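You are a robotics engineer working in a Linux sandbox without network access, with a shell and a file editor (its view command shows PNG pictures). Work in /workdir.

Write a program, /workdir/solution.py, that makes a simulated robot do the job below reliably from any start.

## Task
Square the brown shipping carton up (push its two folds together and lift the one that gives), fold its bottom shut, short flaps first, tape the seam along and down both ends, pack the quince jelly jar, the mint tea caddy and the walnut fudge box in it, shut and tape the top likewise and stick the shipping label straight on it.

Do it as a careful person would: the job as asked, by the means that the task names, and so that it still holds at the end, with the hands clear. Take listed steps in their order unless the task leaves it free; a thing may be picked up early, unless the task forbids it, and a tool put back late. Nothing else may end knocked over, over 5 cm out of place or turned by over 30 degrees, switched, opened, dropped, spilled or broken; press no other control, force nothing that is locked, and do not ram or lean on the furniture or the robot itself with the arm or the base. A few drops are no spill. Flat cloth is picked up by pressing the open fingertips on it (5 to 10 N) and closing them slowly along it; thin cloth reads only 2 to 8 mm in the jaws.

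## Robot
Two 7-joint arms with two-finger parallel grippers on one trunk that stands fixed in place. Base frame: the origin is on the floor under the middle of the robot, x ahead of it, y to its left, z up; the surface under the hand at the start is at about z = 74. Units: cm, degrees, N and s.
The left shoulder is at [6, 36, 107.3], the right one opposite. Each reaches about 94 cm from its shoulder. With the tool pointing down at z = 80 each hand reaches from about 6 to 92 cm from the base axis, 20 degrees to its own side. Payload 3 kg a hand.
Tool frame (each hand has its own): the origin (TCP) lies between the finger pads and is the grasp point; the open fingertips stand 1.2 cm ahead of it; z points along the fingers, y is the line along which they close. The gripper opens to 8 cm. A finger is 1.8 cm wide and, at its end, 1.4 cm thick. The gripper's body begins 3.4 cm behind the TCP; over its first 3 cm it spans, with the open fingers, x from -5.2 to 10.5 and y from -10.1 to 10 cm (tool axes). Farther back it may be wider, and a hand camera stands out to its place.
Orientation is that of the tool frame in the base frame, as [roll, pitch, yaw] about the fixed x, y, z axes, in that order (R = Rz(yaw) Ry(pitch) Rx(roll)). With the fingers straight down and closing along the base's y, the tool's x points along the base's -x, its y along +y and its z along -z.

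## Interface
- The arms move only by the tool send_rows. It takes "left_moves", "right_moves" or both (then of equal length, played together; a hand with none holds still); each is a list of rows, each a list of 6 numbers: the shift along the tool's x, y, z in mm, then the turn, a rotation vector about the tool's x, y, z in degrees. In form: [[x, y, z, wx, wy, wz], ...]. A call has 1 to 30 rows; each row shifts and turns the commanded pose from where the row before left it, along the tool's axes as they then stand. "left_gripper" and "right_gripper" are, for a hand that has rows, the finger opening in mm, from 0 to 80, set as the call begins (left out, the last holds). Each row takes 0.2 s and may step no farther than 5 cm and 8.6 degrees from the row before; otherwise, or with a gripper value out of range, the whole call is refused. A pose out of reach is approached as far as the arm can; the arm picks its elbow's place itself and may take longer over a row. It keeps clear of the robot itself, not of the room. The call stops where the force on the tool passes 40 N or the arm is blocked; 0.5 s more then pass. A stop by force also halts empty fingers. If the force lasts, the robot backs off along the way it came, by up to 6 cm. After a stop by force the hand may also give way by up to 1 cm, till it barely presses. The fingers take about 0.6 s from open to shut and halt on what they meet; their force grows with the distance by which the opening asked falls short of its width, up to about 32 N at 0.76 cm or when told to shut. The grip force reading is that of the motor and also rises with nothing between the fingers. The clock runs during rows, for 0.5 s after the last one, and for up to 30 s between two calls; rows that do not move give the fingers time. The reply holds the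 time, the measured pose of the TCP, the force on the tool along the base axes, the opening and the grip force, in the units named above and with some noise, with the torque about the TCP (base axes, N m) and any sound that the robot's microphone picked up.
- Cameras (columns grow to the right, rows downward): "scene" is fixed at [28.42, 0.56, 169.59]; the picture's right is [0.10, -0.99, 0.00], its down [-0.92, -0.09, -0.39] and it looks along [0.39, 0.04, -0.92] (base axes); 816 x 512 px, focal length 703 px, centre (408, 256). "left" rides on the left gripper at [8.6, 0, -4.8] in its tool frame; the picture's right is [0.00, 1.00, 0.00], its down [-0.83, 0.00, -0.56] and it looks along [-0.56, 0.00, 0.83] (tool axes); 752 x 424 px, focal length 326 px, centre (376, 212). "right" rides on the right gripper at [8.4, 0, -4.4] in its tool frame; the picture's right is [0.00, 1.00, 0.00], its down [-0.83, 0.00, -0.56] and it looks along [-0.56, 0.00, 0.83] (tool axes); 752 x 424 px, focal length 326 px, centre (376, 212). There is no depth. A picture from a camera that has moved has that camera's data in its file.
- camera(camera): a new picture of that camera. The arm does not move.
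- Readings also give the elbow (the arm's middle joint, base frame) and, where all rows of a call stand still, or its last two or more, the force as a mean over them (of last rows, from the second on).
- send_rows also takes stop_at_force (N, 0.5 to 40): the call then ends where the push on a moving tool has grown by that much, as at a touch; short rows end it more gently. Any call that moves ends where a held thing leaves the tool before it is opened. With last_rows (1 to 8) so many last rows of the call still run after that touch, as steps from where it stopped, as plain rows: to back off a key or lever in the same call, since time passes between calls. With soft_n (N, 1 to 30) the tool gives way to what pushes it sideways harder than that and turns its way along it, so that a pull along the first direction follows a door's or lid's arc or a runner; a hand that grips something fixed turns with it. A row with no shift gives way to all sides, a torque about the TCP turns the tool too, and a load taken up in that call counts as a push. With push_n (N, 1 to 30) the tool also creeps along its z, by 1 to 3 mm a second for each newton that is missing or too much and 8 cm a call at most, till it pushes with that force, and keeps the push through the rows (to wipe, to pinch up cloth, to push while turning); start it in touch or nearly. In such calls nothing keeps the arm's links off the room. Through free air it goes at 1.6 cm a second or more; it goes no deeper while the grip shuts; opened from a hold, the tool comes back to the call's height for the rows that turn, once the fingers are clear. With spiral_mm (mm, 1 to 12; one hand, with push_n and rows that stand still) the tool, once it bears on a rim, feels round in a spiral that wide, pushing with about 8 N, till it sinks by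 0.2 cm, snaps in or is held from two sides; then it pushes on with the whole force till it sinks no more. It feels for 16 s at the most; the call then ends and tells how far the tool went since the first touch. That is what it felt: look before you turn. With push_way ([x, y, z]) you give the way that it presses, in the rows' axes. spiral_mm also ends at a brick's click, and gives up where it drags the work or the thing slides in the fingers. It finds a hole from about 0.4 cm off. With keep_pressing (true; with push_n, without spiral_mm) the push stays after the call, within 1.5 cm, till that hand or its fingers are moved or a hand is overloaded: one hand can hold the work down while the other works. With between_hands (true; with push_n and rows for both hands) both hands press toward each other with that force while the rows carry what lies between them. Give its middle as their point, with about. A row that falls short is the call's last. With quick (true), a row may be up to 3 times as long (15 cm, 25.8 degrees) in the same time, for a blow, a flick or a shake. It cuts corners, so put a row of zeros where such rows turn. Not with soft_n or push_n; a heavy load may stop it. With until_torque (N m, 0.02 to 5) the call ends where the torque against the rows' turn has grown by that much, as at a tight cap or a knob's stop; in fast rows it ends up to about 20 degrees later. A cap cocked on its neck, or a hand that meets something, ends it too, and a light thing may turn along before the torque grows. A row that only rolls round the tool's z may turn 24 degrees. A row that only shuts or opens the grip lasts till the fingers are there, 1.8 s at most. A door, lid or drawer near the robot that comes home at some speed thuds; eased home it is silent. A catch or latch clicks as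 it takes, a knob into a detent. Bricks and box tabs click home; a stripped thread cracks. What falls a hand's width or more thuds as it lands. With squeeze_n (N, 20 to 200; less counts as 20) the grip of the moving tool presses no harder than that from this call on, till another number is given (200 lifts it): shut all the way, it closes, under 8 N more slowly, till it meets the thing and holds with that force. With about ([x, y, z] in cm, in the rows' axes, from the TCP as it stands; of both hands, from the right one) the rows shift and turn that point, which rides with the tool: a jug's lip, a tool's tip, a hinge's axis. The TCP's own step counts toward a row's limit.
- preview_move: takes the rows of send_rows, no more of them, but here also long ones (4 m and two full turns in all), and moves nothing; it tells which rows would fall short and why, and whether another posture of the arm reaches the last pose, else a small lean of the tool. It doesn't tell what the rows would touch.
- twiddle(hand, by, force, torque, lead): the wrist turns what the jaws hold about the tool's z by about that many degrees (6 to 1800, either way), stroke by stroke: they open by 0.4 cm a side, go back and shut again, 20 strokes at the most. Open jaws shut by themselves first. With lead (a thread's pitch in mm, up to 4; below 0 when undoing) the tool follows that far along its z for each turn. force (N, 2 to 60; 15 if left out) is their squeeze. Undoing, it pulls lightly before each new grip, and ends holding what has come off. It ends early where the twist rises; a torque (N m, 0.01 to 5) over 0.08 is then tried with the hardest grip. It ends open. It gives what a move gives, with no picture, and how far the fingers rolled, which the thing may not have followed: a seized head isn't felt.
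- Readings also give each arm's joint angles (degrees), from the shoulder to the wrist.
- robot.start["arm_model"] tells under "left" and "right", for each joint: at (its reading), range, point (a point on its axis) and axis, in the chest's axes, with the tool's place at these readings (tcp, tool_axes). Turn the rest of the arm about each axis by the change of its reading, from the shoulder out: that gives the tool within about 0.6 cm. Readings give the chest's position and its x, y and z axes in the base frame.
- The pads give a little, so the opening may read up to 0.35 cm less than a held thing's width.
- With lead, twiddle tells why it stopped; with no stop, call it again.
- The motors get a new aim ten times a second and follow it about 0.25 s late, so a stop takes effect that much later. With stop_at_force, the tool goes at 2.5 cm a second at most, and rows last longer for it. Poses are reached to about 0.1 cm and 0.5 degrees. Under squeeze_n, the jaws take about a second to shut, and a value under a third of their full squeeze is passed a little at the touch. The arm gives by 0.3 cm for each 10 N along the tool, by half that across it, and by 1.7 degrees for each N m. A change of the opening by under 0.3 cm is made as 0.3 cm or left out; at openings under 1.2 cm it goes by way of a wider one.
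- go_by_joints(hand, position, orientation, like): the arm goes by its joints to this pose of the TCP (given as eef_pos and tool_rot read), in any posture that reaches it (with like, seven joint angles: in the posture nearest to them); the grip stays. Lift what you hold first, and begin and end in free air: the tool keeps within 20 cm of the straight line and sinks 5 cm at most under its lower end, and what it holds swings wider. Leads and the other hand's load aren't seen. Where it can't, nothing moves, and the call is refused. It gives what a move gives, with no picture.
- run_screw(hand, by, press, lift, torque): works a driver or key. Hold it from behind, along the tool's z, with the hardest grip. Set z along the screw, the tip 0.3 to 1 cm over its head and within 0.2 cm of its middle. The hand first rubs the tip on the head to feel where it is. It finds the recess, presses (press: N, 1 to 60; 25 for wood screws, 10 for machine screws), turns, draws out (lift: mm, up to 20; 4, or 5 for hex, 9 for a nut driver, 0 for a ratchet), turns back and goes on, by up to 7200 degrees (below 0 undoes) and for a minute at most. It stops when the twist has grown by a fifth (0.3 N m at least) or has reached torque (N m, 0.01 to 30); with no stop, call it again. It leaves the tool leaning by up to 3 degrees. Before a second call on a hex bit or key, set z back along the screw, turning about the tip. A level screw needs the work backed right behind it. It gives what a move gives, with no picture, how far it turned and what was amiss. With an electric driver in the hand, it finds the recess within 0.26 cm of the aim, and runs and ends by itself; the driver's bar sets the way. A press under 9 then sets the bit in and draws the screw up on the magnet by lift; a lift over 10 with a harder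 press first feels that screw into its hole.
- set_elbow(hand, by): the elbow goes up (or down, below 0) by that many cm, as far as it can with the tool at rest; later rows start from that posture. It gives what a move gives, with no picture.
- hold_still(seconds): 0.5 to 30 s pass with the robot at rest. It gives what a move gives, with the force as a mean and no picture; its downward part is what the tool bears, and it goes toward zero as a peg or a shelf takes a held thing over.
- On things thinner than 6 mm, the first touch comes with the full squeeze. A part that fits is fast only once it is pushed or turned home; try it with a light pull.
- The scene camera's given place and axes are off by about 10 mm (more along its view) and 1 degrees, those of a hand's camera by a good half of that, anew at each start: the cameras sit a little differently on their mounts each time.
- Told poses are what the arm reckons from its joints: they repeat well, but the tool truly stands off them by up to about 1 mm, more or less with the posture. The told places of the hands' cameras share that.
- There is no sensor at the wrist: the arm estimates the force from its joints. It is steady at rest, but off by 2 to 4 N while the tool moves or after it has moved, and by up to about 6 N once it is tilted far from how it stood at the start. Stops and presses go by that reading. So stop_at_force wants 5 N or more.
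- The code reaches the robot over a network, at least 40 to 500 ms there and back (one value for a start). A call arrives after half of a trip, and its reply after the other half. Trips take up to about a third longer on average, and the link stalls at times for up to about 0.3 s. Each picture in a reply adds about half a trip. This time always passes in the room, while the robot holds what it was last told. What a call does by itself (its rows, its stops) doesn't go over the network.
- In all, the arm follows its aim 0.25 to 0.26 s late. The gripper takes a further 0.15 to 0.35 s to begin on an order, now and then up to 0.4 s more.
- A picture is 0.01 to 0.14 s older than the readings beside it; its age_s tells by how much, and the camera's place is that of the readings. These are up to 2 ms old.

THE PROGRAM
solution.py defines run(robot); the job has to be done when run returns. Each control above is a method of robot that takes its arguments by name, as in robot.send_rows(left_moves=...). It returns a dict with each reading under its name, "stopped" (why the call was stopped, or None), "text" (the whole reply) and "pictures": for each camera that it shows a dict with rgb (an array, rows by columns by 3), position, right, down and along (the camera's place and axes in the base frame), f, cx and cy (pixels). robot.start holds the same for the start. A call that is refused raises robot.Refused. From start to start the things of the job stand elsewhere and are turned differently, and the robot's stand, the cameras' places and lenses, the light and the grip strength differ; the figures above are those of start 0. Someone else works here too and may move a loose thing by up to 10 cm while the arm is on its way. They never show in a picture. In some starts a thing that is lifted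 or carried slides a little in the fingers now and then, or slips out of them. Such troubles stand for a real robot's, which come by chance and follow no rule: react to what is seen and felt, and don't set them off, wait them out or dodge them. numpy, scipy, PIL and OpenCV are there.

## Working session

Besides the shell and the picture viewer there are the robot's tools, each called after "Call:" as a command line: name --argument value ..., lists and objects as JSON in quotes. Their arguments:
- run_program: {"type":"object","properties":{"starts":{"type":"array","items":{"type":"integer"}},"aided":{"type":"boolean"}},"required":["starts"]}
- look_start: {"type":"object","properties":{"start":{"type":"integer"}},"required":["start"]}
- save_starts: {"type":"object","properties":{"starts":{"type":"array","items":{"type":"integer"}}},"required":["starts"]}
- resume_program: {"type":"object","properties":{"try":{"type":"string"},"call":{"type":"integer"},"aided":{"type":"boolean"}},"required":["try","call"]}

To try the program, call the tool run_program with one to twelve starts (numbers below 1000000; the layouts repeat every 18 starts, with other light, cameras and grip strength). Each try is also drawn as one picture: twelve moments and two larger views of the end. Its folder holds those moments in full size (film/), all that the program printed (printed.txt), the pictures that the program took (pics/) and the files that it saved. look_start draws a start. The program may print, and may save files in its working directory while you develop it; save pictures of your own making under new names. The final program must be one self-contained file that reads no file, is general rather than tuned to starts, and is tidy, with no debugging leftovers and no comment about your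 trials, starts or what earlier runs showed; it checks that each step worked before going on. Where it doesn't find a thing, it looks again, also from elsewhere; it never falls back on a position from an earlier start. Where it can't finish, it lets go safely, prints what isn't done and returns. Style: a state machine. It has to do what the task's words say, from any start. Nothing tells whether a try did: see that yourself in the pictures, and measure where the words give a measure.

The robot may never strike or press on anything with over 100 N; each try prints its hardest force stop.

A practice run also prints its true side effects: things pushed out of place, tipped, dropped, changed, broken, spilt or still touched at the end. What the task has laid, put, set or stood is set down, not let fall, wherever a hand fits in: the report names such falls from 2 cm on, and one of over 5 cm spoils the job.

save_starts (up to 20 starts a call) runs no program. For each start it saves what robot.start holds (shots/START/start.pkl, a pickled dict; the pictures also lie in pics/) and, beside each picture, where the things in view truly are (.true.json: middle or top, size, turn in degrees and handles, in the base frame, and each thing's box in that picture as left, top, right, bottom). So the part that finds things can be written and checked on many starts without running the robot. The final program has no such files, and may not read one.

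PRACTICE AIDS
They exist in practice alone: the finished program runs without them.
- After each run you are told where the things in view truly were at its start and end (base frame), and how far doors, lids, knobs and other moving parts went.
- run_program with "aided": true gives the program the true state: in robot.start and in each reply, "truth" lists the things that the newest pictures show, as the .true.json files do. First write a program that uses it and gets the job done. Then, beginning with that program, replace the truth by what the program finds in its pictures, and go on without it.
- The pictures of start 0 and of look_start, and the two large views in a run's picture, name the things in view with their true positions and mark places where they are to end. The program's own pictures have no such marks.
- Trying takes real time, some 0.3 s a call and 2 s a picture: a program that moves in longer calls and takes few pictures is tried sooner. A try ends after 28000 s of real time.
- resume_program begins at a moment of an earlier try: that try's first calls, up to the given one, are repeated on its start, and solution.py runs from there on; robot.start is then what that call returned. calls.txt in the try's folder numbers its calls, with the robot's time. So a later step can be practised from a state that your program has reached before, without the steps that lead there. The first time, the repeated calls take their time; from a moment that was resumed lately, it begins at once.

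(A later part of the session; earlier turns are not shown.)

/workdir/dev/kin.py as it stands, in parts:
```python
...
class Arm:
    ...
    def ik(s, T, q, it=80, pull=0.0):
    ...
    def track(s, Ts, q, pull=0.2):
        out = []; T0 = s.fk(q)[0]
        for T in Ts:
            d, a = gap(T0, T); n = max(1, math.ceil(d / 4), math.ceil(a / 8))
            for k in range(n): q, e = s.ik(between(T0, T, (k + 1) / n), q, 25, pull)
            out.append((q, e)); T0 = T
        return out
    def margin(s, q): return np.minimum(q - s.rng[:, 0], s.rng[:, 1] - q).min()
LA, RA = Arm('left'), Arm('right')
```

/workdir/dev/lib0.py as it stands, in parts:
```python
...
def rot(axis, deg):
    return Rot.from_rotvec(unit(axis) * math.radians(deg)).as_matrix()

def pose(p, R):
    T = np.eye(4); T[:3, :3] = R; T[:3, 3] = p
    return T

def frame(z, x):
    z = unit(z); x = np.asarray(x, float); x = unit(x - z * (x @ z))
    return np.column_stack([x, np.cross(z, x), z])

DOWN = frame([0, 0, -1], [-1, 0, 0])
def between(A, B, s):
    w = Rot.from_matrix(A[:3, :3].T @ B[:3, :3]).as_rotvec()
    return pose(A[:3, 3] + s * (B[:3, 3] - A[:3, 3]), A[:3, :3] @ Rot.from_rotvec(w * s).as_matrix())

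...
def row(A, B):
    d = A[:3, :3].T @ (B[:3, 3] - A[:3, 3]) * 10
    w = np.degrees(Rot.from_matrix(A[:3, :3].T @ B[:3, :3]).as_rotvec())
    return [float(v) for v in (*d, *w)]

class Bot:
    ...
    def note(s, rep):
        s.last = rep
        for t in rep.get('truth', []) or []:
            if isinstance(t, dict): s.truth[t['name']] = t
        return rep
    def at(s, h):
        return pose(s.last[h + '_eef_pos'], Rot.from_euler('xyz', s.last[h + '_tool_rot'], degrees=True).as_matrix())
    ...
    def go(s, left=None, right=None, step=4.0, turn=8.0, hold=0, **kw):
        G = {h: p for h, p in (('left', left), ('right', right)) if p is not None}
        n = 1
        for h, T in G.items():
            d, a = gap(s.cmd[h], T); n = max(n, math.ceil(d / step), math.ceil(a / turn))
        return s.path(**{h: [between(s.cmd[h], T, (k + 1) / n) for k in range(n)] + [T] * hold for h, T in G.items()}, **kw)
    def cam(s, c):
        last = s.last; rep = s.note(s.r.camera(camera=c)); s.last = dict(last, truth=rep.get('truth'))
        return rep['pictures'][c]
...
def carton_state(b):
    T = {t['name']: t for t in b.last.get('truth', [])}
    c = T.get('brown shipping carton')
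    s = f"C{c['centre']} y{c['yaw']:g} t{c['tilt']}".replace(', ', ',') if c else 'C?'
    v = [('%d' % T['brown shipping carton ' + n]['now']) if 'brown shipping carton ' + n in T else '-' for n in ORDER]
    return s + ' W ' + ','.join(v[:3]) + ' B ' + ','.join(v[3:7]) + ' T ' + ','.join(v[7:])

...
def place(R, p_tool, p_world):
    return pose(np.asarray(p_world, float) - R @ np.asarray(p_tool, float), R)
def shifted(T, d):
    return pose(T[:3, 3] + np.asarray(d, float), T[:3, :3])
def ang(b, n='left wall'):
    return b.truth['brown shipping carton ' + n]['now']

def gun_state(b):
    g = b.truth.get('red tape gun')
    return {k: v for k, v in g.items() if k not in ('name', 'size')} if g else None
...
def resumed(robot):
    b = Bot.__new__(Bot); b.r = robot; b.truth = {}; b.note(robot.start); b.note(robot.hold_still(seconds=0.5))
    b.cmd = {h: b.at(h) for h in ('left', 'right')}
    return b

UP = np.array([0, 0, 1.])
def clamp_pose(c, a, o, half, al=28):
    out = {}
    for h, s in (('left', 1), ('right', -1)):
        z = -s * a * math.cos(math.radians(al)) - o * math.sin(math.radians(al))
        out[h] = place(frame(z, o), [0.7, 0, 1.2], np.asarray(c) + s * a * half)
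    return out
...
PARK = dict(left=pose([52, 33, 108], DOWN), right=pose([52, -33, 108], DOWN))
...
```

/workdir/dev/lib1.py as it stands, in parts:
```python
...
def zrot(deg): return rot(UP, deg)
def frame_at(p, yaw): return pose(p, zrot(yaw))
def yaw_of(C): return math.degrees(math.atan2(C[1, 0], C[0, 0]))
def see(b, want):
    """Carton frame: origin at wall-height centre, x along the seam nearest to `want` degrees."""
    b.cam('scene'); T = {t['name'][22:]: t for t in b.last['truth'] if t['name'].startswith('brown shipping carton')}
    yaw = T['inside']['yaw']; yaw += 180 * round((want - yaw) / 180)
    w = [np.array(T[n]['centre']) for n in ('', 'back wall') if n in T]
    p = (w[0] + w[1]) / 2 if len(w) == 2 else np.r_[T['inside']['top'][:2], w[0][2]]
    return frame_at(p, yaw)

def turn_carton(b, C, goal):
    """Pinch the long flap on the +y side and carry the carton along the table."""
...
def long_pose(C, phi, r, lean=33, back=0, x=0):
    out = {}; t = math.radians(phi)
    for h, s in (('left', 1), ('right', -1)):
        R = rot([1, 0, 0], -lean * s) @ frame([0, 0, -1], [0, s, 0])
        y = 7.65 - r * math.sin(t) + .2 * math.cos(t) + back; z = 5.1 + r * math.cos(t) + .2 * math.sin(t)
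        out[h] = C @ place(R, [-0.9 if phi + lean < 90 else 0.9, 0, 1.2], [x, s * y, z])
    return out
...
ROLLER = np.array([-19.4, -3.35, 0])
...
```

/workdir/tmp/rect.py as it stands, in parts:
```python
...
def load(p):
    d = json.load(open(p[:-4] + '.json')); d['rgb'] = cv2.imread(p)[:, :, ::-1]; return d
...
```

```bash
cd /workdir; cat >> dev/lib1.py <<'E'

def splay_pose(C, psi, r, lean, off=0):
    """Fingertips on the inner faces of the long flaps, which lean out by psi."""
    out = {}; t = math.radians(psi)
    for h, s in (('left', 1), ('right', -1)):
        R = rot([1, 0, 0], -lean * s) @ frame([0, 0, -1], [0, s, 0])
        y = 7.65 + r * math.sin(t) - (.2 + off) * math.cos(t); z = 5.1 + r * math.cos(t) + (.2 + off) * math.sin(t)
        out[h] = C @ place(R, [0.9 if psi - lean < 90 else -0.9, 0, 1.2], [0, s * y, z])
    return out
def st(b, tag):
    b.cam('scene'); f = lambda v: ','.join('%.1f' % x for x in v)
    print(tag, carton_state(b), 'F', f(b.last['left_ft_force']), '|', f(b.last['right_ft_force']))
def splay(b, C, over=125):
    P = splay_pose(C, 0, 5.4, 25, 1.9)
    b.go(**{h: shifted(T, [0, 0, 7]) for h, T in P.items()}, lg=80, rg=80); b.go(**P, step=1.5); st(b, 'in')
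    for psi, r, lean in ((25, 5.4, 25), (50, 5.2, 20), (75, 5, 10), (95, 4.6, 0), (110, 4.4, 0), (over, 4.2, 0)):
        b.go(**splay_pose(C, psi, r, lean), step=.5, turn=3); st(b, 'out %g' % psi)
        if b.last['stopped']: break
    b.note(b.r.hold_still(seconds=10))
    for psi, r, lean in ((95, 4.6, 0), (60, 5, 0)): b.go(**splay_pose(C, psi, r, lean), step=.6)
    b.go(**{h: shifted(b.cmd[h], [0, 0, 6]) for h in P}, step=2); st(b, 'splayed')
def raise_pose(C, psi, gap=0, lean=30):
    """The inner sides of the fingers against the edges of the long flaps, which lean out by psi."""
    out = {}; t = math.radians(psi)
    for h, s in (('left', 1), ('right', -1)):
        R = rot([1, 0, 0], -lean * s) @ frame([0, 0, -1], [0, s, 0])
        out[h] = C @ place(R, [-0.9, 0, -0.4], [0, s * (7.65 + 7.6 * math.sin(t) + gap), 5.1 + 7.6 * math.cos(t)])
    return out
E
cat > dev/c2.py <<'E'
def run(robot):
    b = resumed(robot)
    b.go(**{h: shifted(b.cmd[h], [0, 4 if h == 'left' else -4, 12]) for h in PARK}, step=2); b.go(**PARK)
    C = see(b, 90); turn_carton(b, C, frame_at([60, 3, C[2, 3]], 0))
    C = see(b, 0); print(C[:3, 3], yaw_of(C)); splay(b, C)
    a = -ang(b, 'front bottom flap')
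    P = raise_pose(C, a, 1.5)
    b.go(**{h: shifted(T, [0, 0, 6]) for h, T in P.items()}); b.go(**P, step=1.5); st(b, 'beside')
    for psi in (a - 3, 55, 40, 25):
        b.go(**raise_pose(C, psi), step=.5); st(b, 'raise %g' % psi)
    for phi in (0, 15):
        b.go(**long_pose(C, phi, 6), step=.5); st(b, 'long %g' % phi)
        b.note(robot.hold_still(seconds=10)); b.go(**long_pose(C, -40, 6), step=.5); st(b, ' rest'); b.go(**long_pose(C, phi - 10, 6), step=.5)
    for phi, r in ((25, 5.7), (45, 5.2), (65, 4.4), (80, 3.8), (95, 3.4)):
        b.go(**long_pose(C, phi, r), step=.4); st(b, 'long %g' % phi)
        if b.last['stopped']: return
    b.note(b.r.hold_still(seconds=12))
    for phi, r in ((65, 4.4), (35, 5.4), (0, 6)): b.go(**long_pose(C, phi, r), step=.5)
    st(b, 'rest')
E
cat dev/lib0.py dev/lib1.py dev/c2.py > solution.py
```

```text
(no output)
```

Call:
resume_program --try "runs/047_start0" --call 240 --aided true

```text
start 0: the program ran to its end; ended at 742 s after 57 calls; force stops 1, the hardest at 45 N; side effects: pc tools was pushed out of place; pc carton is still touched; pc carton back is still touched; pc carton back bottom is still touched; pc carton front bottom is still touched; picture: runs/048_start0/film.png
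truly, at the start (base frame, cm): brown shipping carton middle [64.2, 11.5, 74.2], turned -90.0 degrees; quince jelly jar middle [81.8, 33.3, 78.7], turned 83.0 degrees; brown shipping carton inside top [59.7, 11.5, 81.8], turned -90.0 degrees; mint tea caddy middle [72.4, 34.5, 78.9], turned 83.0 degrees; walnut fudge box middle [62.9, 35.7, 77.2], turned 83.0 degrees; shipping label middle [70.7, -21.8, 82.7], turned -86.0 degrees; label feeder middle [73.3, -21.6, 78.9], turned -86.0 degrees; brown shipping carton back wall middle [64.2, -3.5, 75.1], turned to 178.0 degrees (shut 90.0, open 0.0); brown shipping carton back top flap middle [73.1, -3.5, 75.1], turned to 0.0 degrees (shut 90.0, open 0.0); red tape gun middle [63.2, -34.8, 78.1], turned 4.0 degrees; brown shipping carton back bottom flap middle [55.3, -3.5, 75.1], turned to 0.0 degrees (shut 90.0, open 0.0); mailing board middle [64.3, -29.5, 74.6], turned -86.0 degrees; brown shipping carton left bottom flap middle [55.7, 15.0, 74.8], turned to 0.0 degrees (shut 90.0, open 0.0); gift board middle [72.4, 34.5, 74.6], turned 83.0 degrees; brown shipping carton left wall middle [64.2, 15.0, 74.8], turned to 2.0 degrees (shut 90.0, open 0.0); brown shipping carton front bottom flap middle [55.3, 11.5, 74.2], turned to 0.0 degrees (shut 90.0, open 0.0)
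truly, at the end (base frame, cm): brown shipping carton middle [61.0, 10.5, 92.1], turned -180.0 degrees; quince jelly jar middle [81.8, 33.3, 78.7], turned 83.0 degrees; brown shipping carton inside top [61.0, 2.8, 96.5], turned -180.0 degrees; mint tea caddy middle [72.3, 34.5, 78.9], turned 83.0 degrees; walnut fudge box middle [62.9, 35.7, 77.2], turned 83.0 degrees; brown shipping carton front bottom flap middle [61.0, 12.0, 100.7], turned to -22.3 degrees (shut 90.0, open 0.0); brown shipping carton back bottom flap middle [59.3, -6.2, 100.7], turned to -22.2 degrees (shut 90.0, open 0.0); brown shipping carton back wall middle [59.4, -4.8, 92.1], turned to 96.5 degrees (shut 90.0, open 0.0); brown shipping carton left bottom flap middle [67.7, 3.3, 97.7], turned to 76.3 degrees (shut 90.0, open 0.0); brown shipping carton right bottom flap middle [52.7, 2.5, 97.7], turned to 75.6 degrees (shut 90.0, open 0.0); brown shipping carton front top flap middle [61.1, 10.4, 83.2], turned to 0.6 degrees (shut 90.0, open 0.0); brown shipping carton back top flap middle [59.4, -4.8, 83.2], turned to 0.2 degrees (shut 90.0, open 0.0); brown shipping carton left wall middle [71.4, 2.8, 92.1], turned to 83.5 degrees (shut 90.0, open 0.0); brown shipping carton right wall middle [49.0, 2.9, 92.0], turned to 83.5 degrees (shut 90.0, open 0.0); brown shipping carton left top flap middle [71.4, 2.8, 83.6], turned to 0.0 degrees (shut 90.0, open 0.0); brown shipping carton right top flap middle [49.1, 2.9, 83.5], turned to 0.2 degrees (shut 90.0, open 0.0)
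truly, parts that move: brown shipping carton back wall turns from 90 (shut) to 0 (open) degrees: 178 at the start, 91.2 to 178 on the way, 96.5 at the end; brown shipping carton back top flap turns from 90 (shut) to 0 (open) degrees: 0 at the start, -0.2 to 1.3 on the way, 0.2 at the end; brown shipping carton back bottom flap turns from 90 (shut) to 0 (open) degrees: 0 at the start, -121.1 to 0 on the way, -22.2 at the end; brown shipping carton left bottom flap turns from 90 (shut) to 0 (open) degrees: 0 at the start, 0 to 130 on the way, 76.3 at the end; brown shipping carton left wall turns from 90 (shut) to 0 (open) degrees: 2 at the start, 2 to 88.8 on the way, 83.5 at the end; brown shipping carton front bottom flap turns from 90 (shut) to 0 (open) degrees: 0 at the start, -123.8 to 0.2 on the way, -22.3 at the end; brown shipping carton right bottom flap turns from 90 (shut) to 0 (open) degrees: 0.9 at the start, 0.9 to 128.4 on the way, 75.6 at the end; brown shipping carton right wall turns from 90 (shut) to 0 (open) degrees: 81.8 at the start, 81.8 to 88.8 on the way, 83.5 at the end
pinch 0.33 [-0.5, -0.4, 0.1]
turned C[59.9,10.6,86.6] y180 t90 W 88,91,88 B 78,77,0,-1 T 0,0,0,- |L 60.0,10.6,97.7 F -1.0,-0.3,0.3 |R 52.0,-33.0,108.1 F 0.2,3.8,-0.1
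[59.65  2.95 86.6 ] 0.0
in C[59.9,10.6,86.6] y180 t90 W 88,91,88 B 78,77,0,-1 T 0,-,0,0 F -1.1,0.2,0.0 | -0.5,2.6,0.1
out 25 C[59.8,10.6,86.6] y180 t90 W 88,91,88 B 78,77,-24,-22 T -,0,0,0 F -1.1,-4.7,0.3 | -0.1,7.7,0.8
out 50 C[59.9,10.7,86.6] y180 t90 W 88,91,88 B 78,77,-47,-46 T -,0,0,0 F -1.4,-3.7,4.7 | 2.1,6.2,6.2
out 75 C[59.9,10.7,86.6] y180 t90 W 88,91,88 B 78,77,-72,-71 T 0,-,0,0 F 0.6,-1.4,5.9 | 1.4,4.7,7.7
out 95 C[59.9,10.7,86.6] y179 t90 W 88,91,88 B 78,77,-92,-91 T -,0,0,0 F -0.5,-3.9,6.4 | -0.3,6.0,5.9
out 110 C[59.9,10.7,86.6] y179 t90 W 88,91,88 B 78,77,-107,-106 T -,0,0,0 F 0.9,2.5,5.3 | -1.3,0.3,8.3
out 125 C[59.9,10.7,86.6] y180 t90 W 88,91,88 B 78,77,-123,-120 T -,0,0,0 F 0.5,5.0,3.1 | 0.2,-4.8,3.4
splayed C[60.0,10.6,86.6] y-179 t90 W 86,93,86 B 78,77,-74,-72 T 0,0,0,- F 0.1,0.2,-0.6 | -0.1,2.2,0.2
beside C[60.0,10.6,86.6] y-179 t90 W 86,93,86 B 78,77,-74,-72 T -,0,0,0 F -2.1,1.2,-0.7 | 0.5,1.5,1.2
raise 71.2 C[60.0,10.6,86.6] y-180 t90 W 87,92,87 B 78,77,-70,-68 T 0,-,0,0 F -1.8,1.6,0.1 | 1.3,-0.3,0.9
raise 55 C[60.0,10.7,86.7] y-180 t90 W 87,92,87 B 78,77,-53,-53 T 0,-,0,0 F -1.6,2.1,-2.1 | 1.5,-1.2,-0.4
raise 40 C[60.0,10.6,86.7] y-180 t90 W 87,92,87 B 78,77,-39,-38 T 0,-,0,0 F -1.5,2.5,-0.5 | 1.0,-2.6,-0.7
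raise 25 C[60.0,8.9,87.3] y180 t81 W 86,93,86 B 78,77,-23,-35 T 0,-,0,0 F -0.9,1.9,-1.0 | 1.1,-1.5,-0.2
long 0 C[60.7,10.6,92.5] y180 t90 W 84,95,84 B 78,76,-22,-23 T -,0,0,0 F -2.3,4.1,-2.0 | 0.6,-3.0,-3.4
 rest C[60.7,11.1,86.7] y180 t90 W 83,96,83 B 77,76,-36,-38 T -,0,0,0 F -1.7,1.0,-1.4 | -0.3,2.2,0.3
long 15 C[60.9,10.5,92.3] y180 t90 W 84,95,84 B 77,76,-21,-21 T -,0,0,0 F -1.5,35.7,-0.8 | -0.2,-30.9,-3.0
 rest C[60.5,10.9,86.7] y180 t90 W 83,96,83 B 76,76,-37,-38 T -,0,0,0 F -2.3,1.4,-1.0 | 2.3,5.5,0.8
STOP stopped in row 6 (left hand): the force on the tool passed its limit at 45 
long 25 C[61.0,10.5,92.1] y-180 t90 W 83,96,83 B 76,75,-22,-22 T 0,-,0,0 F -2.7,5.0,-1.6 | -0.5,-1.3,-0.4
```

```bash
cd /workdir; grep -n -A8 hold_still runs/048_start0/calls.txt | tail -32 | head -22 | cut -d: -f2- | tr '\n' ';'; cat > dev/c3.py <<'E'
def run(robot):
    b = resumed(robot); C = see(b, 0)
    a = -ang(b, 'front bottom flap')
    P = raise_pose(C, a, 1.5)
    b.go(**{h: shifted(T, [0, 0, 6]) for h, T in P.items()}); b.go(**P, step=1.5); st(b, 'beside')
    for psi, lean in ((a - 3, 30), (58, 20), (45, 5), (30, 0), (15, 0), (3, 0)):
        b.go(**raise_pose(C, psi, 0, lean), step=.5, turn=3); st(b, 'raise %g' % psi)
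    b.go(**long_pose(C, 17, 6, 20), step=.5, turn=3); st(b, 'over')
    b.note(robot.hold_still(seconds=10)); b.go(**long_pose(C, -20, 6), step=.5); st(b, ' rest'); b.go(**long_pose(C, 0, 6), step=.5)
    for phi, r in ((25, 5.7), (45, 5.2), (65, 4.4), (80, 3.8), (95, 3.4)):
        b.go(**long_pose(C, phi, r), step=.4); st(b, 'long %g' % phi)
        if b.last['stopped']: return
    b.note(b.r.hold_still(seconds=12))
    for phi, r in ((65, 4.4), (35, 5.4), (0, 6)): b.go(**long_pose(C, phi, r), step=.5)
    st(b, 'rest')
E
cat dev/lib0.py dev/lib1.py dev/c3.py > solution.py
```

```text
241 646.1 s hold_still;242-242 648.0 s send_rows;243-243 649.9 s send_rows;244-244 650.1 s camera;245-245 653.2 s send_rows;246-246 654.7 s send_rows;247-247 656.9 s send_rows;248-248 662.0 s send_rows;249-249 663.8 s send_rows;--;268 692.1 s hold_still;269-269 693.5 s send_rows;270-270 695.5 s send_rows;271-271 696.6 s send_rows;272-272 696.6 s camera;273-273 698.0 s send_rows;274-274 699.4 s send_rows;275-275 699.4 s camera;276-276 700.8 s send_rows;--;286 717.6 s hold_still;287-287 719.9 s send_rows;
```

Call:
resume_program --try "runs/048_start0" --call 272 --aided true

```text
start 0: the program ran to its end; ended at 730 s after 27 calls; force stops 1, the hardest at 46 N; side effects: pc tools was pushed out of place; pc carton back bottom is still touched; pc carton front bottom is still touched; picture: runs/049_start0/film.png
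truly, at the start (base frame, cm): brown shipping carton middle [64.2, 11.5, 74.2], turned -90.0 degrees; quince jelly jar middle [81.8, 33.3, 78.7], turned 83.0 degrees; brown shipping carton inside top [59.7, 11.5, 81.8], turned -90.0 degrees; mint tea caddy middle [72.4, 34.5, 78.9], turned 83.0 degrees; walnut fudge box middle [62.9, 35.7, 77.2], turned 83.0 degrees; shipping label middle [70.7, -21.8, 82.7], turned -86.0 degrees; label feeder middle [73.3, -21.6, 78.9], turned -86.0 degrees; brown shipping carton back wall middle [64.2, -3.5, 75.1], turned to 178.0 degrees (shut 90.0, open 0.0); brown shipping carton back top flap middle [73.1, -3.5, 75.1], turned to 0.0 degrees (shut 90.0, open 0.0); red tape gun middle [63.2, -34.8, 78.1], turned 4.0 degrees; brown shipping carton back bottom flap middle [55.3, -3.5, 75.1], turned to 0.0 degrees (shut 90.0, open 0.0); mailing board middle [64.3, -29.5, 74.6], turned -86.0 degrees; brown shipping carton left bottom flap middle [55.7, 15.0, 74.8], turned to 0.0 degrees (shut 90.0, open 0.0); gift board middle [72.4, 34.5, 74.6], turned 83.0 degrees; brown shipping carton left wall middle [64.2, 15.0, 74.8], turned to 2.0 degrees (shut 90.0, open 0.0); brown shipping carton front bottom flap middle [55.3, 11.5, 74.2], turned to 0.0 degrees (shut 90.0, open 0.0)
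truly, at the end (base frame, cm): brown shipping carton middle [59.8, 10.5, 86.6], turned -179.0 degrees; quince jelly jar middle [81.8, 33.3, 78.7], turned 83.0 degrees; brown shipping carton inside top [60.0, 2.8, 91.1], turned -179.0 degrees; mint tea caddy middle [72.3, 34.5, 78.9], turned 83.0 degrees; walnut fudge box middle [62.9, 35.7, 77.2], turned 83.0 degrees; brown shipping carton front bottom flap middle [59.8, 9.6, 95.4], turned to 13.4 degrees (shut 90.0, open 0.0); brown shipping carton back bottom flap middle [60.1, -4.0, 95.4], turned to 13.4 degrees (shut 90.0, open 0.0); brown shipping carton back wall middle [60.1, -4.9, 86.6], turned to 90.1 degrees (shut 90.0, open 0.0); brown shipping carton left bottom flap middle [67.4, 2.9, 92.1], turned to 78.5 degrees (shut 90.0, open 0.0); brown shipping carton right bottom flap middle [52.5, 2.7, 92.1], turned to 77.9 degrees (shut 90.0, open 0.0); brown shipping carton left wall middle [71.1, 3.0, 86.6], turned to 89.9 degrees (shut 90.0, open 0.0); brown shipping carton right wall middle [48.8, 2.6, 86.6], turned to 89.9 degrees (shut 90.0, open 0.0); brown shipping carton front top flap middle [59.8, 10.5, 77.8], turned to 0.3 degrees (shut 90.0, open 0.0); brown shipping carton back top flap middle [60.1, -4.8, 77.8], turned to 1.3 degrees (shut 90.0, open 0.0); brown shipping carton left top flap middle [71.1, 3.0, 78.2], turned to 0.0 degrees (shut 90.0, open 0.0); brown shipping carton right top flap middle [48.8, 2.6, 78.2], turned to 0.2 degrees (shut 90.0, open 0.0)
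truly, parts that move: brown shipping carton back wall turns from 90 (shut) to 0 (open) degrees: 178 at the start, 90.1 to 178 on the way, 90.1 at the end; brown shipping carton back top flap turns from 90 (shut) to 0 (open) degrees: 0 at the start, -0.2 to 1.4 on the way, 1.3 at the end; brown shipping carton back bottom flap turns from 90 (shut) to 0 (open) degrees: 0 at the start, -121.1 to 15.3 on the way, 13.4 at the end; brown shipping carton left bottom flap turns from 90 (shut) to 0 (open) degrees: 0 at the start, 0 to 79.4 on the way, 78.5 at the end; brown shipping carton left wall turns from 90 (shut) to 0 (open) degrees: 2 at the start, 2 to 89.9 on the way, 89.9 at the end; brown shipping carton front bottom flap turns from 90 (shut) to 0 (open) degrees: 0 at the start, -123.8 to 15.4 on the way, 13.4 at the end; brown shipping carton right bottom flap turns from 90 (shut) to 0 (open) degrees: 77.5 at the start, 77.3 to 79.4 on the way, 77.9 at the end; brown shipping carton right wall turns from 90 (shut) to 0 (open) degrees: 87.5 at the start, 85.7 to 89.9 on the way, 89.9 at the end
beside C[60.0,10.6,86.6] y-179 t90 W 86,93,86 B 78,77,-74,-72 T -,-,0,0 F -2.2,0.7,0.2 | 1.2,1.0,0.5
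raise 71.2 C[60.1,10.5,86.6] y-179 t90 W 86,93,86 B 78,77,-70,-68 T -,0,0,0 F -0.7,1.7,-0.5 | 2.5,1.0,-0.7
raise 58 C[60.1,10.6,86.6] y-179 t90 W 85,94,85 B 78,77,-57,-55 T -,0,0,0 F -1.1,1.4,0.1 | 0.9,-0.5,-1.0
raise 45 C[60.1,10.5,86.7] y-179 t90 W 86,93,86 B 78,77,-44,-42 T 0,-,0,0 F -0.4,1.7,-1.0 | 0.8,0.7,1.5
raise 30 C[60.1,10.5,86.6] y-179 t90 W 85,94,85 B 78,77,-30,-27 T -,0,0,0 F -0.3,1.8,-1.0 | -0.8,-0.7,-2.6
raise 15 C[60.1,10.2,86.7] y-179 t90 W 85,94,85 B 78,77,-16,-10 T 0,0,0,- F -1.0,2.0,-0.8 | 2.0,-1.3,-0.8
raise 3 C[60.0,10.5,86.6] y-180 t90 W 87,92,87 B 78,77,-1,-1 T 0,-,0,0 F -1.3,1.7,0.0 | 3.2,-1.5,0.8
over C[59.8,10.6,86.6] y-179 t90 W 89,90,89 B 78,77,13,13 T 0,0,0,- F -1.1,10.3,1.3 | 0.9,-6.7,5.0
 rest C[59.8,10.6,86.6] y-179 t90 W 89,90,89 B 78,77,-3,-3 T -,0,0,0 F -1.5,1.0,-1.7 | 2.7,4.0,-0.6
long 25 C[59.8,10.5,86.6] y-179 t90 W 89,90,89 B 78,77,14,13 T 0,-,0,0 F -2.2,25.5,4.6 | 0.9,-21.4,5.8
STOP stopped in row 4 (left hand): the force on the tool passed its limit at 46 
long 45 C[59.8,10.5,86.6] y-179 t90 W 89,90,89 B 78,77,13,13 T 0,0,0,- F -1.5,5.8,0.4 | 0.9,-5.0,2.2
```

```bash
cd /workdir; cat tmp/lay.py | head -20; python3 - <<'E'
import json,pickle
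for s in range(18):
    T={t['name']:t for t in json.load(open(f'shots/{s}/pics/000_scene.true.json'))['things']}
    f=lambda n:('%5.1f,%5.1f/%4d'%(*T[n]['centre'][:2],T[n]['yaw'])) if n in T else ' '*16
    print('%2d'%s,*[f(n) for n in('brown shipping carton','gift board','walnut fudge box','quince jelly jar','mailing board','label feeder','red tape gun')],sep=' |')
E
```

```text
import json, math, numpy as np, glob
def things(k):
    T={}
    for c in ('left','right','scene'):
        for t in json.load(open(f'shots/{k}/pics/000_{c}.true.json'))['things']: T[t['name']]=t
    return T
def corners(t,l,w):
    a=math.radians(t['yaw']);u=np.array([math.cos(a),math.sin(a)]);v=np.array([-u[1],u[0]])
    return np.array([np.array(t['centre'][:2])+s*u*l/2+r*v*w/2 for s,r in((1,1),(1,-1),(-1,-1),(-1,1))])
if __name__=='__main__':
  for k in range(18):
    T=things(k); c=T.get('brown shipping carton')
    if c: cx,cy=c['centre'][:2]
    else: cx,cy=T['brown shipping carton back wall']['centre'][:2]; cy+=15
    o=np.array([cx,cy+11.3]); r=np.array([cx,cy-26.3])
    s=f'{k:2d} {cx:.1f} {cy:5.1f} L:'
    for n in ('quince jelly jar','mint tea caddy','walnut fudge box'):
        s+=' '+n[0]+('(%.0f,%.1f)'%tuple(T[n]['centre'][:2]-o) if n in T else '?')
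    if 'gift board' in T:
        P=corners(T['gift board'],10,29)-o; i=P[:,1].argmin(); s+=' board(%.0f,%.1f) y%d'%(*P[i],T['gift board']['yaw'])
 0 | 64.2, 11.5/ -90 | 72.4, 34.5/  83 | 62.9, 35.7/  83 | 81.8, 33.3/  83 | 64.3,-29.5/ -86 | 73.3,-21.6/ -86 | 63.2,-34.8/   4
 1 | 69.2,  1.5/ -90 | 68.3, 22.7/ -93 | 77.8, 22.2/ -93 | 58.8, 23.1/ -93 | 71.5,-40.3/ -95 |                 | 69.6,-45.3/  -5
 2 | 69.2,  1.5/ -90 | 71.9, 24.6/  69 | 63.1, 28.0/  69 | 80.8, 21.1/  69 |                 | 81.7,-35.3/ -98 |                
 3 | 64.2,  6.5/ -90 | 64.0, 27.2/ -83 | 73.5, 28.5/ -83 | 54.6, 26.0/ -83 | 64.9,-35.8/-100 | 75.5,-30.3/-100 | 62.6,-40.6/ -10
 4 | 64.2, 11.5/ -90 | 63.9, 31.3/ -80 | 73.2, 32.9/ -80 | 54.5, 29.8/ -80 |                 |                 |                
 5 | 69.2,  1.5/ -90 | 71.3, 23.9/ -83 | 80.7, 25.1/ -83 | 61.9, 22.7/ -83 | 69.8,-38.6/ -88 | 79.2,-31.1/ -88 | 68.6,-43.8/   2
 6 | 69.2,  1.5/ -90 | 69.3, 24.3/-101 | 78.6, 22.5/-101 | 60.0, 26.1/-101 | 70.6,-42.1/ -90 | 80.3,-34.9/ -90 |                
 7 | 64.2, -3.5/ -90 | 64.3, 20.4/-115 | 72.9, 16.4/-115 | 55.7, 24.4/-115 |                 | 72.8,-37.1/ -84 |                
 8 | 64.2,  6.5/ -90 | 61.4, 26.8/  96 | 52.0, 25.8/  96 | 70.9, 27.8/  96 | 65.3,-35.5/ -90 | 74.9,-28.4/ -90 | 63.8,-40.7/   0
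 9 | 64.2, 11.5/ -90 | 63.5, 33.4/ -98 | 72.9, 32.2/ -98 | 54.0, 34.7/ -98 |                 | 75.3,-24.3/ -89 |                
10 | 64.2,  6.5/ -90 | 63.4, 26.6/ -93 | 72.9, 26.0/ -93 | 54.0, 27.1/ -93 |                 | 73.1,-28.2/ -91 |                
11 | 69.2,  1.5/ -90 | 68.6, 25.1/-101 | 77.9, 23.3/-101 | 59.3, 26.9/-101 | 71.4,-39.8/ -84 | 80.2,-31.7/ -84 |                
12 | 64.2,  1.5/ -90 | 64.1, 24.0/ -88 | 73.6, 24.3/ -88 | 54.6, 23.6/ -88 |                 | 74.6,-34.5/ -94 |                
13 | 69.2,  1.5/ -90 | 67.8, 22.7/  76 | 58.6, 24.9/  76 | 77.0, 20.5/  76 | 72.0,-41.1/ -87 | 81.3,-33.4/ -87 |                
14 | 69.2, -3.5/ -90 | 69.2, 19.7/ -90 | 78.7, 19.8/ -90 | 59.7, 19.7/ -90 | 70.5,-44.6/ -94 | 80.5,-38.1/ -94 | 68.7,-49.7/  -4
15 | 74.2,  1.5/ -90 | 70.7, 23.8/-104 | 79.9, 21.5/-104 | 61.5, 26.1/-104 | 76.2,-40.4/ -95 |                 | 74.2,-45.4/  -5
16 | 74.2,  6.5/ -90 | 73.4, 30.2/-107 | 82.4, 27.3/-107 | 64.3, 33.1/-107 | 76.9,-35.7/ -91 | 86.6,-28.7/ -91 | 75.3,-40.9/  -1
17 | 74.2, 16.5/ -90 | 71.1, 37.0/  79 | 61.8, 38.8/  79 | 80.4, 35.1/  79 |                 |                 |                
```

```bash
cd /workdir; cat >> dev/lib1.py <<'E'

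def snd(b): return ' '.join(l for l in b.last['text'].split('\n') if 'heard' in l)
def on_end(p, yaw):
    """Frame of a carton that lies on a short wall with its open end toward the robot."""
    return pose(p, zrot(yaw) @ rot([0, 1, 0], -90))
def lowest(C, zlo, zhi):
    return min((C @ [x, y, z, 1])[2] for x in (-11.35, 11.35) for y in (-7.85, 7.85) for z in (zlo, zhi))
def raised(C, zlo, zhi, gap): return shifted(C, [0, 0, 74 + gap - lowest(C, zlo, zhi)])
def clamp(C, half, x=-8, z=2, t=0, al=8):
    return {h: C @ T for h, T in clamp_pose([x, 0, z], np.array([0, 1., 0]), rot([0, 1, 0], t) @ UP, half, al).items()}
E
cat > tmp/k1.py <<'E'
exec(open('dev/kin.py').read()); exec(open('dev/lib1.py').read())
def rep(tag, A, Ts, q):
    o = A.track(Ts, q); print(tag, 'err %.1f' % max(e[0] + e[1] / 5 for _, e in o), 'margin %.0f' % min(A.margin(q) for q, _ in o), np.round(o[-1][0])); return o[-1][0]
for cx, cy in ((64.2, 11.5), (64.2, -3.5), (69.2, -3.5), (74.2, 1.5), (74.2, 16.5)):
    print(cx, cy); p = np.array([cx - 4, cy - 7.5, 86.7]); C = frame_at(p, 0)
    for t0 in (0, -30):
      for h, A in (('left', LA), ('right', RA)):
        q = A.ik(PARK[h], A.q0)[0]
        Cs = [raised(pose(p, rot([0, 1, 0], a)), -12.7, 5.3, 1.5) for a in range(0, 91, 10)]
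        rep(' clamp %s %d' % (h, t0), A, [shifted(clamp(C, 11, t=t0)[h], [0, 0, 8])] + [clamp(c, 7.8, t=t0)[h] for c in [C] + Cs], q)
    q = LA.ik(PARK['left'], LA.q0)[0]
    g = pose([3, 7.65, 11.1], DOWN)
    Cs = [raised(pose(p, rot([0, 1, 0], a - 90)), -12.7, 12.7, 2) for a in range(0, 91, 10)]
    q = rep(' pinch', LA, [shifted(Cs[0] @ g, [-5, 0, 0])] + [Cs[0] @ g], q); q = rep(' flip', LA, [c @ g for c in Cs], q)
    for s in (1, -1): rep(' turn %d' % s, LA, [frame_at(p, s * a) @ g for a in (0, 45, 90)], q)
E
python3 tmp/k1.py
```

```text
64.2 11.5
 clamp left 0 err 5.7 margin 0 [ 21.  32. -22. 111.  92. 102. 119.]
 clamp right 0 err 6.3 margin 0 [  0.  32.  11. 109.  88.  84. 119.]
 clamp left -30 err 0.0 margin 23 [  1.  33.   1. 112.  84.  89.  96.]
 clamp right -30 err 0.0 margin 22 [  7.  34.   4. 110.  89.  83.  97.]
 pinch err 0.0 margin 1 [-54. -96. 126. 151.  53. -32.  69.]
 flip err 0.2 margin 0 [-30.  30.  61. 106. -30.  62.  42.]
 turn 1 err 0.0 margin 2 [ 72.   9. -41. 125.   7.  49. 117.]
 turn -1 err 0.0 margin 46 [-13.  53.  63.  81. -48.  75. -37.]
64.2 -3.5
 clamp left 0 err 10.5 margin 0 [-11.  35.  32. 106.  88.  73. 119.]
 clamp right 0 err 5.2 margin 0 [ 15.  33. -23. 110.  86. 106. 119.]
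 clamp left -30 err 0.0 margin 21 [  4.  37.  17. 106.  89.  73.  98.]
 clamp right -30 err 0.0 margin 24 [  4.  33. -10. 111.  82.  98.  95.]
 pinch err 2.1 margin 0 [-43. -99. 104. 139. -12.  -3. 119.]
 flip err 3.6 margin 0 [-103.  -45.  121.   86.   40.   72.   13.]
 turn 1 err 0.0 margin 22 [-75. -66.  93.  99.  67.  84.  97.]
 turn -1 err 0.0 margin 26 [-123.  -73.  113.   33.   62.   92.  -63.]
69.2 -3.5
 clamp left 0 err 5.4 margin 0 [ 15.  41.   2.  95.  97.  84. 119.]
 clamp right 0 err 8.0 margin 0 [ 18.  39. -28.  99.  91. 110. 119.]
 clamp left -30 err 0.0 margin 16 [  5.  44.  15.  94.  87.  73. 103.]
 clamp right -30 err 0.0 margin 19 [  2.  40.  -9. 100.  82.  98. 100.]
 pinch err 0.0 margin 4 [-67. -94. 121. 109. 104. -27.   1.]
 flip err 0.0 margin 5 [-108.  -60.  111.   70.   55.   83.    9.]
 turn 1 err 0.0 margin 22 [-85. -69.  94.  89.  69.  86.  97.]
 turn -1 err 3.8 margin 5 [-138.  -67.  159.   27.   20.   86.  -57.]
74.2 1.5
 clamp left 0 err 17.3 margin 0 [  3.  38.   9.  88.  88.  84. 119.]
 clamp right 0 err 16.8 margin 0 [  6.  36.  -6.  90.  85.  97. 119.]
 clamp left -30 err 0.0 margin 11 [  4.  49.   9.  84.  84.  80. 108.]
 clamp right -30 err 0.0 margin 13 [  3.  47.  -3.  87.  84.  94. 106.]
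 pinch err 0.0 margin 4 [-72. -95. 120. 119.  72. -28.  34.]
 flip err 0.0 margin 4 [-121.  -59.  120.   63.   49.   82.    8.]
 turn 1 err 0.0 margin 26 [-93. -68.  96.  87.  68.  86.  93.]
 turn -1 err 5.3 margin 7 [-140.  -65.  157.   34.   22.   84.  -63.]
74.2 16.5
 clamp left 0 err 17.4 margin 0 [ 21.  38. -28.  89.  92. 107. 119.]
 clamp right 0 err 11.1 margin 0 [  5.  44.  11.  85.  89.  81. 119.]
 clamp left -30 err 0.0 margin 14 [ -1.  47.  -2.  87.  82.  95. 105.]
 clamp right -30 err 0.0 margin 11 [  8.  50.   8.  82.  87.  79. 108.]
 pinch err 2.3 margin 0 [-73. -99. 117. 143.  36. -33.  80.]
 flip err 4.3 margin 0 [-121.  -48.  119.   84.   42.   73.   -6.]
 turn 1 err 0.0 margin 37 [-91. -62.  94. 106.  63.  80.  76.]
 turn -1 err 0.0 margin 28 [-129.  -71.  108.   50.   63.   89.  -86.]
```

```bash
cd /workdir; cat > tmp/k2.py <<'E'
exec(open('dev/kin.py').read()); exec(open('dev/lib1.py').read())
def rep(A, Ts, q, pull=0.2):
    o = A.track(Ts, q, pull); return max(e[0] + e[1] / 5 for _, e in o), min(A.margin(q) for q, _ in o), o[-1][0]
for tau in (20, 30):
  for side in (1, -1):
    for xc in (3, 6):
      s = 'tau %d side %d xc %d:' % (tau, side, xc)
      for cx, cy in ((64.2, 11.5), (64.2, -3.5), (69.2, -3.5), (74.2, 1.5), (74.2, 16.5)):
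        p = np.array([cx - 1, cy - 7.5, 86.7]); q = LA.ik(PARK['left'], LA.q0)[0]
        g = pose([xc, side * 7.65, 11.5], rot([0, 1, 0], tau) @ DOWN)
        C0 = raised(on_end(p, 0), -12.7, 12.7, 0)
        e, m, q = rep(LA, [shifted(C0 @ g, [-5, 0, 12]), C0 @ g], q, 0.05)
        s += ' | %.1f %s' % (e, np.round(q[[1, 2, 3, 5]]).astype(int))
      print(s)
E
python3 tmp/k2.py; grep -h " q\[" runs/04[0-6]*/printed.txt | cut -c1-330 | head -5
```

```text
tau 20 side 1 xc 3: | 2.0 [-80 113 155 -33] | 0.0 [-81 110 136 -13] | 0.0 [-82 109 129 -14] | 0.0 [-83 109 128 -23] | 6.7 [-83 106 147 -33]
tau 20 side 1 xc 6: | 1.8 [-76 108 157 -33] | 0.0 [-78 106 137 -12] | 0.0 [-79 106 131 -14] | 0.0 [-79 106 129 -22] | 5.4 [-68 111 146 -33]
tau 20 side -1 xc 3: | 0.0 [-81 110 136 -12] | 0.0 [-80 109 109   9] | 0.0 [ 75  68 101  91] | 0.0 [ 73  67 103  84] | 0.0 [-83 109 128 -22]
tau 20 side -1 xc 6: | 0.0 [-78 106 137 -12] | 0.0 [-77 108 111  10] | 0.0 [ 70  68 102  89] | 0.0 [ 70  69 104  84] | 0.0 [-79 106 129 -22]
tau 30 side 1 xc 3: | 0.9 [-65 110 154 -33] | 0.0 [-67 110 136 -12] | 0.0 [-68 109 128 -13] | 0.0 [ 68  73 124  76] | 3.0 [-56 117 143 -33]
tau 30 side 1 xc 6: | 0.0 [-59 108 155 -33] | 0.0 [-63 106 137 -10] | 0.0 [-64 107 129 -11] | 0.0 [ 62  75 125  73] | 2.1 [-46 120 144 -33]
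tau 30 side -1 xc 3: | 0.0 [-67 110 135 -11] | 0.0 [ 60 -60 107  14] | 0.0 [63 61 98 77] | 0.0 [ 59  57 100  69] | 0.0 [ 68  73 124  76]
tau 30 side -1 xc 6: | 0.0 [-63 106 136 -10] | 0.0 [ 66  71 106  88] | 0.0 [57 58 99 74] | 0.0 [ 53  55 100  67] | 0.0 [ 62  75 124  73]
 t 309.0 | l [51.51, 3.28, 93.36] [-179.4, 34.7, 179.4] F[-0.2, 1.0, 7.4] w3.93 q[61.6, 9.9, -28.1, 135.6, -67.0, 14.9, 96.8] | r [68.05, -19.96, 116.01] [13.0, -89.8, -103.0] F[4.2, 1.6, -2.0] w2.21 q[-26.4, 20.6, 25.0, 103.9, 81.5, 87.9, 57.6]
 t 311.1 | l [51.52, 3.33, 93.31] [-179.5, 34.7, 179.3] F[-0.7, 1.5, 6.1] w3.93 q[61.5, 9.9, -28.1, 135.6, -67.1, 14.8, 96.9] | r [78.23, 2.93, 114.74] [-92.2, -86.2, 0.9] F[1.9, 0.5, -2.3] w2.21 q[-1.0, 46.0, 28.3, 69.0, 79.1, 63.5, 71.4]
 t 355.2 | l [75.61, 18.68, 90.09] [57.5, -69.4, 15.9] F[-2.0, 2.2, -4.9] w3.99 q[147.2, -93.0, -114.5, 55.8, 24.3, 88.2, 85.0] | r [63.37, 3.05, 111.84] [-88.4, -82.9, -2.3] F[3.3, 2.2, 0.2] w2.21 q[-11.5, 23.2, 36.4, 108.2, 94.6, 63.7, 56.0]
 t 363.5 | l [66.13, 13.73, 96.76] [113.9, -7.9, 24.6] F[-1.6, 3.0, -3.1] w0.0 q[134.5, -36.6, -113.9, 121.2, 90.1, 19.7, 119.2] | r [58.83, 3.18, 112.35] [-80.9, -89.2, -10.1] F[3.0, 1.2, 3.3] w2.21 q[-13.1, 15.4, 38.1, 117.1, 99.8, 65.2, 47.2]
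 t 391.3 | l [66.14, 13.73, 96.75] [113.9, -7.9, 24.6] F[-2.3, 2.3, -3.1] w0.0 q[134.4, -36.7, -113.8, 121.2, 90.1, 19.6, 119.2] | r [31.68, 3.58, 97.74] [90.1, -28.1, 178.8] F[1.9, 2.3, -1.0] w2.21 q[-9.9, -0.8, 49.8, 159.2, 129.1, 76.6, -45.1]
```

```bash
cd /workdir; cat > tmp/k3.py <<'E'
exec(open('dev/kin.py').read()); exec(open('dev/lib1.py').read())
def rep(A, Ts, q, pull=0.1):
    o = A.track(Ts, q, pull); return max(e[0] + e[1] / 5 for _, e in o), min(A.margin(q) for q, _ in o), o[-1][0]
for tau in (40, 45):
  for side in (1, -1):
      print('tau %d side %d' % (tau, side))
      for cx, cy in ((64.2, 11.5), (64.2, -3.5), (69.2, -3.5), (74.2, 1.5), (74.2, 16.5)):
        p = np.array([cx - 3, cy - 7.5, 86.7]); q = RA.ik(PARK['right'], RA.q0)[0]
        g = pose([8.4, side * 7.65, 11.5], rot([0, 1, 0], tau) @ DOWN)
        C0 = raised(on_end(p, 0), -12.7, 12.7, 0); C1 = frame_at(p, -90)
        e, m, q = rep(RA, [shifted(C0 @ g, [-4, 0, 4]), C0 @ g], q)
        s = '  %.1f m%d %s' % (e, m, np.round(q).astype(int))
        e, m, q = rep(RA, [raised(between(C0, C1, k / 10), -12.7, 12.7, 2) @ g for k in range(11)], q)
        print(s, '| %.1f m%d %s' % (e, m, np.round(q).astype(int)))
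E
python3 tmp/k3.py
```

```text
tau 40 side 1
  0.0 m0 [ 89  26 -40 119 -69  25 117] | 0.0 m6 [ 48  31 -34  97  66  62  73]
  0.0 m22 [-59 -45  98 147 -26 -11  84] | 0.0 m24 [-40  31  53 107  21  49  84]
  0.0 m16 [-71 -45 102 139 -37 -11  91] | 0.0 m24 [-130  -48  117   89   81   88   62]
  0.0 m2 [  -8   30   49  119 -105   45  117] | 0.0 m4 [-17  46  37  77  17  58  91]
  0.0 m9 [ 36  37  16  95 -84  43 109] | 0.0 m11 [15 49  9 62 36 60 93]
tau 40 side -1
  0.0 m21 [-59 -45  98 147 -26 -11  84] | 0.0 m24 [-32   8  61 130  51  37  78]
  0.0 m1 [-68 -37  96 164 -10 -31  54] | 0.0 m5 [ -5  -3  14 136  53  53  63]
  0.0 m2 [-81 -38 102 156 -16 -31  56] | 0.0 m5 [-22   6  31 127  49  53  66]
  0.0 m2 [ -54   45   80  136 -124   52  109] | 0.0 m8 [-51  32  69 119  15  40  92]
  0.0 m2 [  -8   30   50  119 -106   45  117] | 0.0 m4 [ -6  25  36 108  35  38  90]
tau 45 side 1
  0.0 m2 [ 18  25  38 117 -86  47 116] | 0.0 m5 [ -2  28  25 100  44  47  79]
  0.0 m25 [-61 -36  98 145 -37  -6  88] | 0.0 m28 [-41  32  53 107  27  50  79]
  0.0 m1 [ -15   18   52  131 -100   35  117] | 0.0 m4 [-32  38  45  95  24  54  82]
  0.0 m7 [ 14  23  24 117 -91  32 111] | 0.0 m10 [-10  43  25  77  32  60  82]
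  0.0 m16 [ 38  36  12  95 -74  39 102] | 0.0 m19 [12 49 12 64 40 58 90]
tau 45 side -1
  0.0 m24 [-61 -37  98 145 -37  -6  87] | 0.0 m28 [-25   7  52 130  60  40  70]
  0.0 m4 [-66 -32  91 163 -16 -25  54] | 0.0 m10 [  4  -2   3 136  58  56  59]
  0.0 m8 [-80 -33  99 154 -26 -24  60] | 0.0 m12 [-15   6  22 127  54  56  61]
  0.0 m2 [ -25   16   47  131 -109   24  117] | 0.0 m6 [-43  25  59 118  34  43  77]
  0.0 m7 [ 13  23  24 118 -91  31 111] | 0.0 m10 [  0  24  30 108  48  40  80]
```

```bash
cd /workdir; cat >> dev/lib1.py <<'E'
def preview(b, h, Ts):
    q = [b.cmd[h]] + Ts
    return b.r.preview_move(**{h + '_moves': [row(q[k], q[k + 1]) for k in range(len(Ts))]})
E
cat > dev/t7.py <<'E'
def run(robot):
    b = resumed(robot); C = frame_at([60.9, 2.5, 86.6], 1); ROLLER[:] = [-19.1, -3.4, 0]
    b.go(right=shifted(b.cmd['right'], [-3, 0, 0]), step=.6); print('back', snd(b))
    b.go(left=shifted(b.cmd['left'], [0, 0, 8]), step=2); b.go(left=PARK['left']); print('left', snd(b))
    for k in range(4): b.go(right=shifted(b.cmd['right'], [-1, -3, 3])); print('away', k, snd(b))
    a = math.radians(0); u = np.array([math.cos(a), math.sin(a), 0]); v = np.array([-u[1], u[0], 0])
    p = np.array([61.4, -42.6, 78.2]) - 4.4 * u - 1.5 * v; R = frame([0, 0, -1], -u)
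    b.go(right=pose([40, -35, 104], frame([0, 1, -1], -u)), turn=5); print('r1', snd(b))
    b.go(right=pose(p + [0, 0, 18], R), turn=5); print('r2', snd(b))
    b.go(right=pose(p + [0, 0, 2], R), step=1.5); b.go(right=pose(p - [0, 0, .5], R), step=.3, stop_at_force=6); print(b.at('right')[:3, 3], snd(b))
    b.go(right=b.cmd['right'], hold=4, rg=40); b.go(right=shifted(b.cmd['right'], -2 * u), step=.6); b.go(right=shifted(b.cmd['right'], [0, 0, 12]), step=2)
    b.go(right=PARK['right']); b.cam('scene'); print(gun_state(b), carton_state(b))
    for h, s in (('right', -1), ('left', 1)):
      for side in (1, -1):
        out = []
        for cx, cy in ((64.2, 11.5), (64.2, -3.5), (69.2, -3.5), (74.2, 1.5), (74.2, 16.5)):
            p = np.array([cx - 3, cy - 7.5, 86.7]); g = pose([8.4, side * 7.65, 11.5], rot([0, 1, 0], 45) @ DOWN)
            C0 = raised(on_end(p, 0), -12.7, 12.7, 0); C1 = frame_at(p, 90 * s)
            r = preview(b, h, [shifted(C0 @ g, [-4, 0, 4]), C0 @ g] + [raised(between(C0, C1, k / 10), -12.7, 12.7, 2) @ g for k in range(11)])
            out.append(r['text'][:150].replace('\n', ' '))
        print(h, side, out)
    print(list(r.keys()))
E
cat dev/lib0.py dev/lib1.py dev/t7.py > solution.py
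```

```text
(no output)
```

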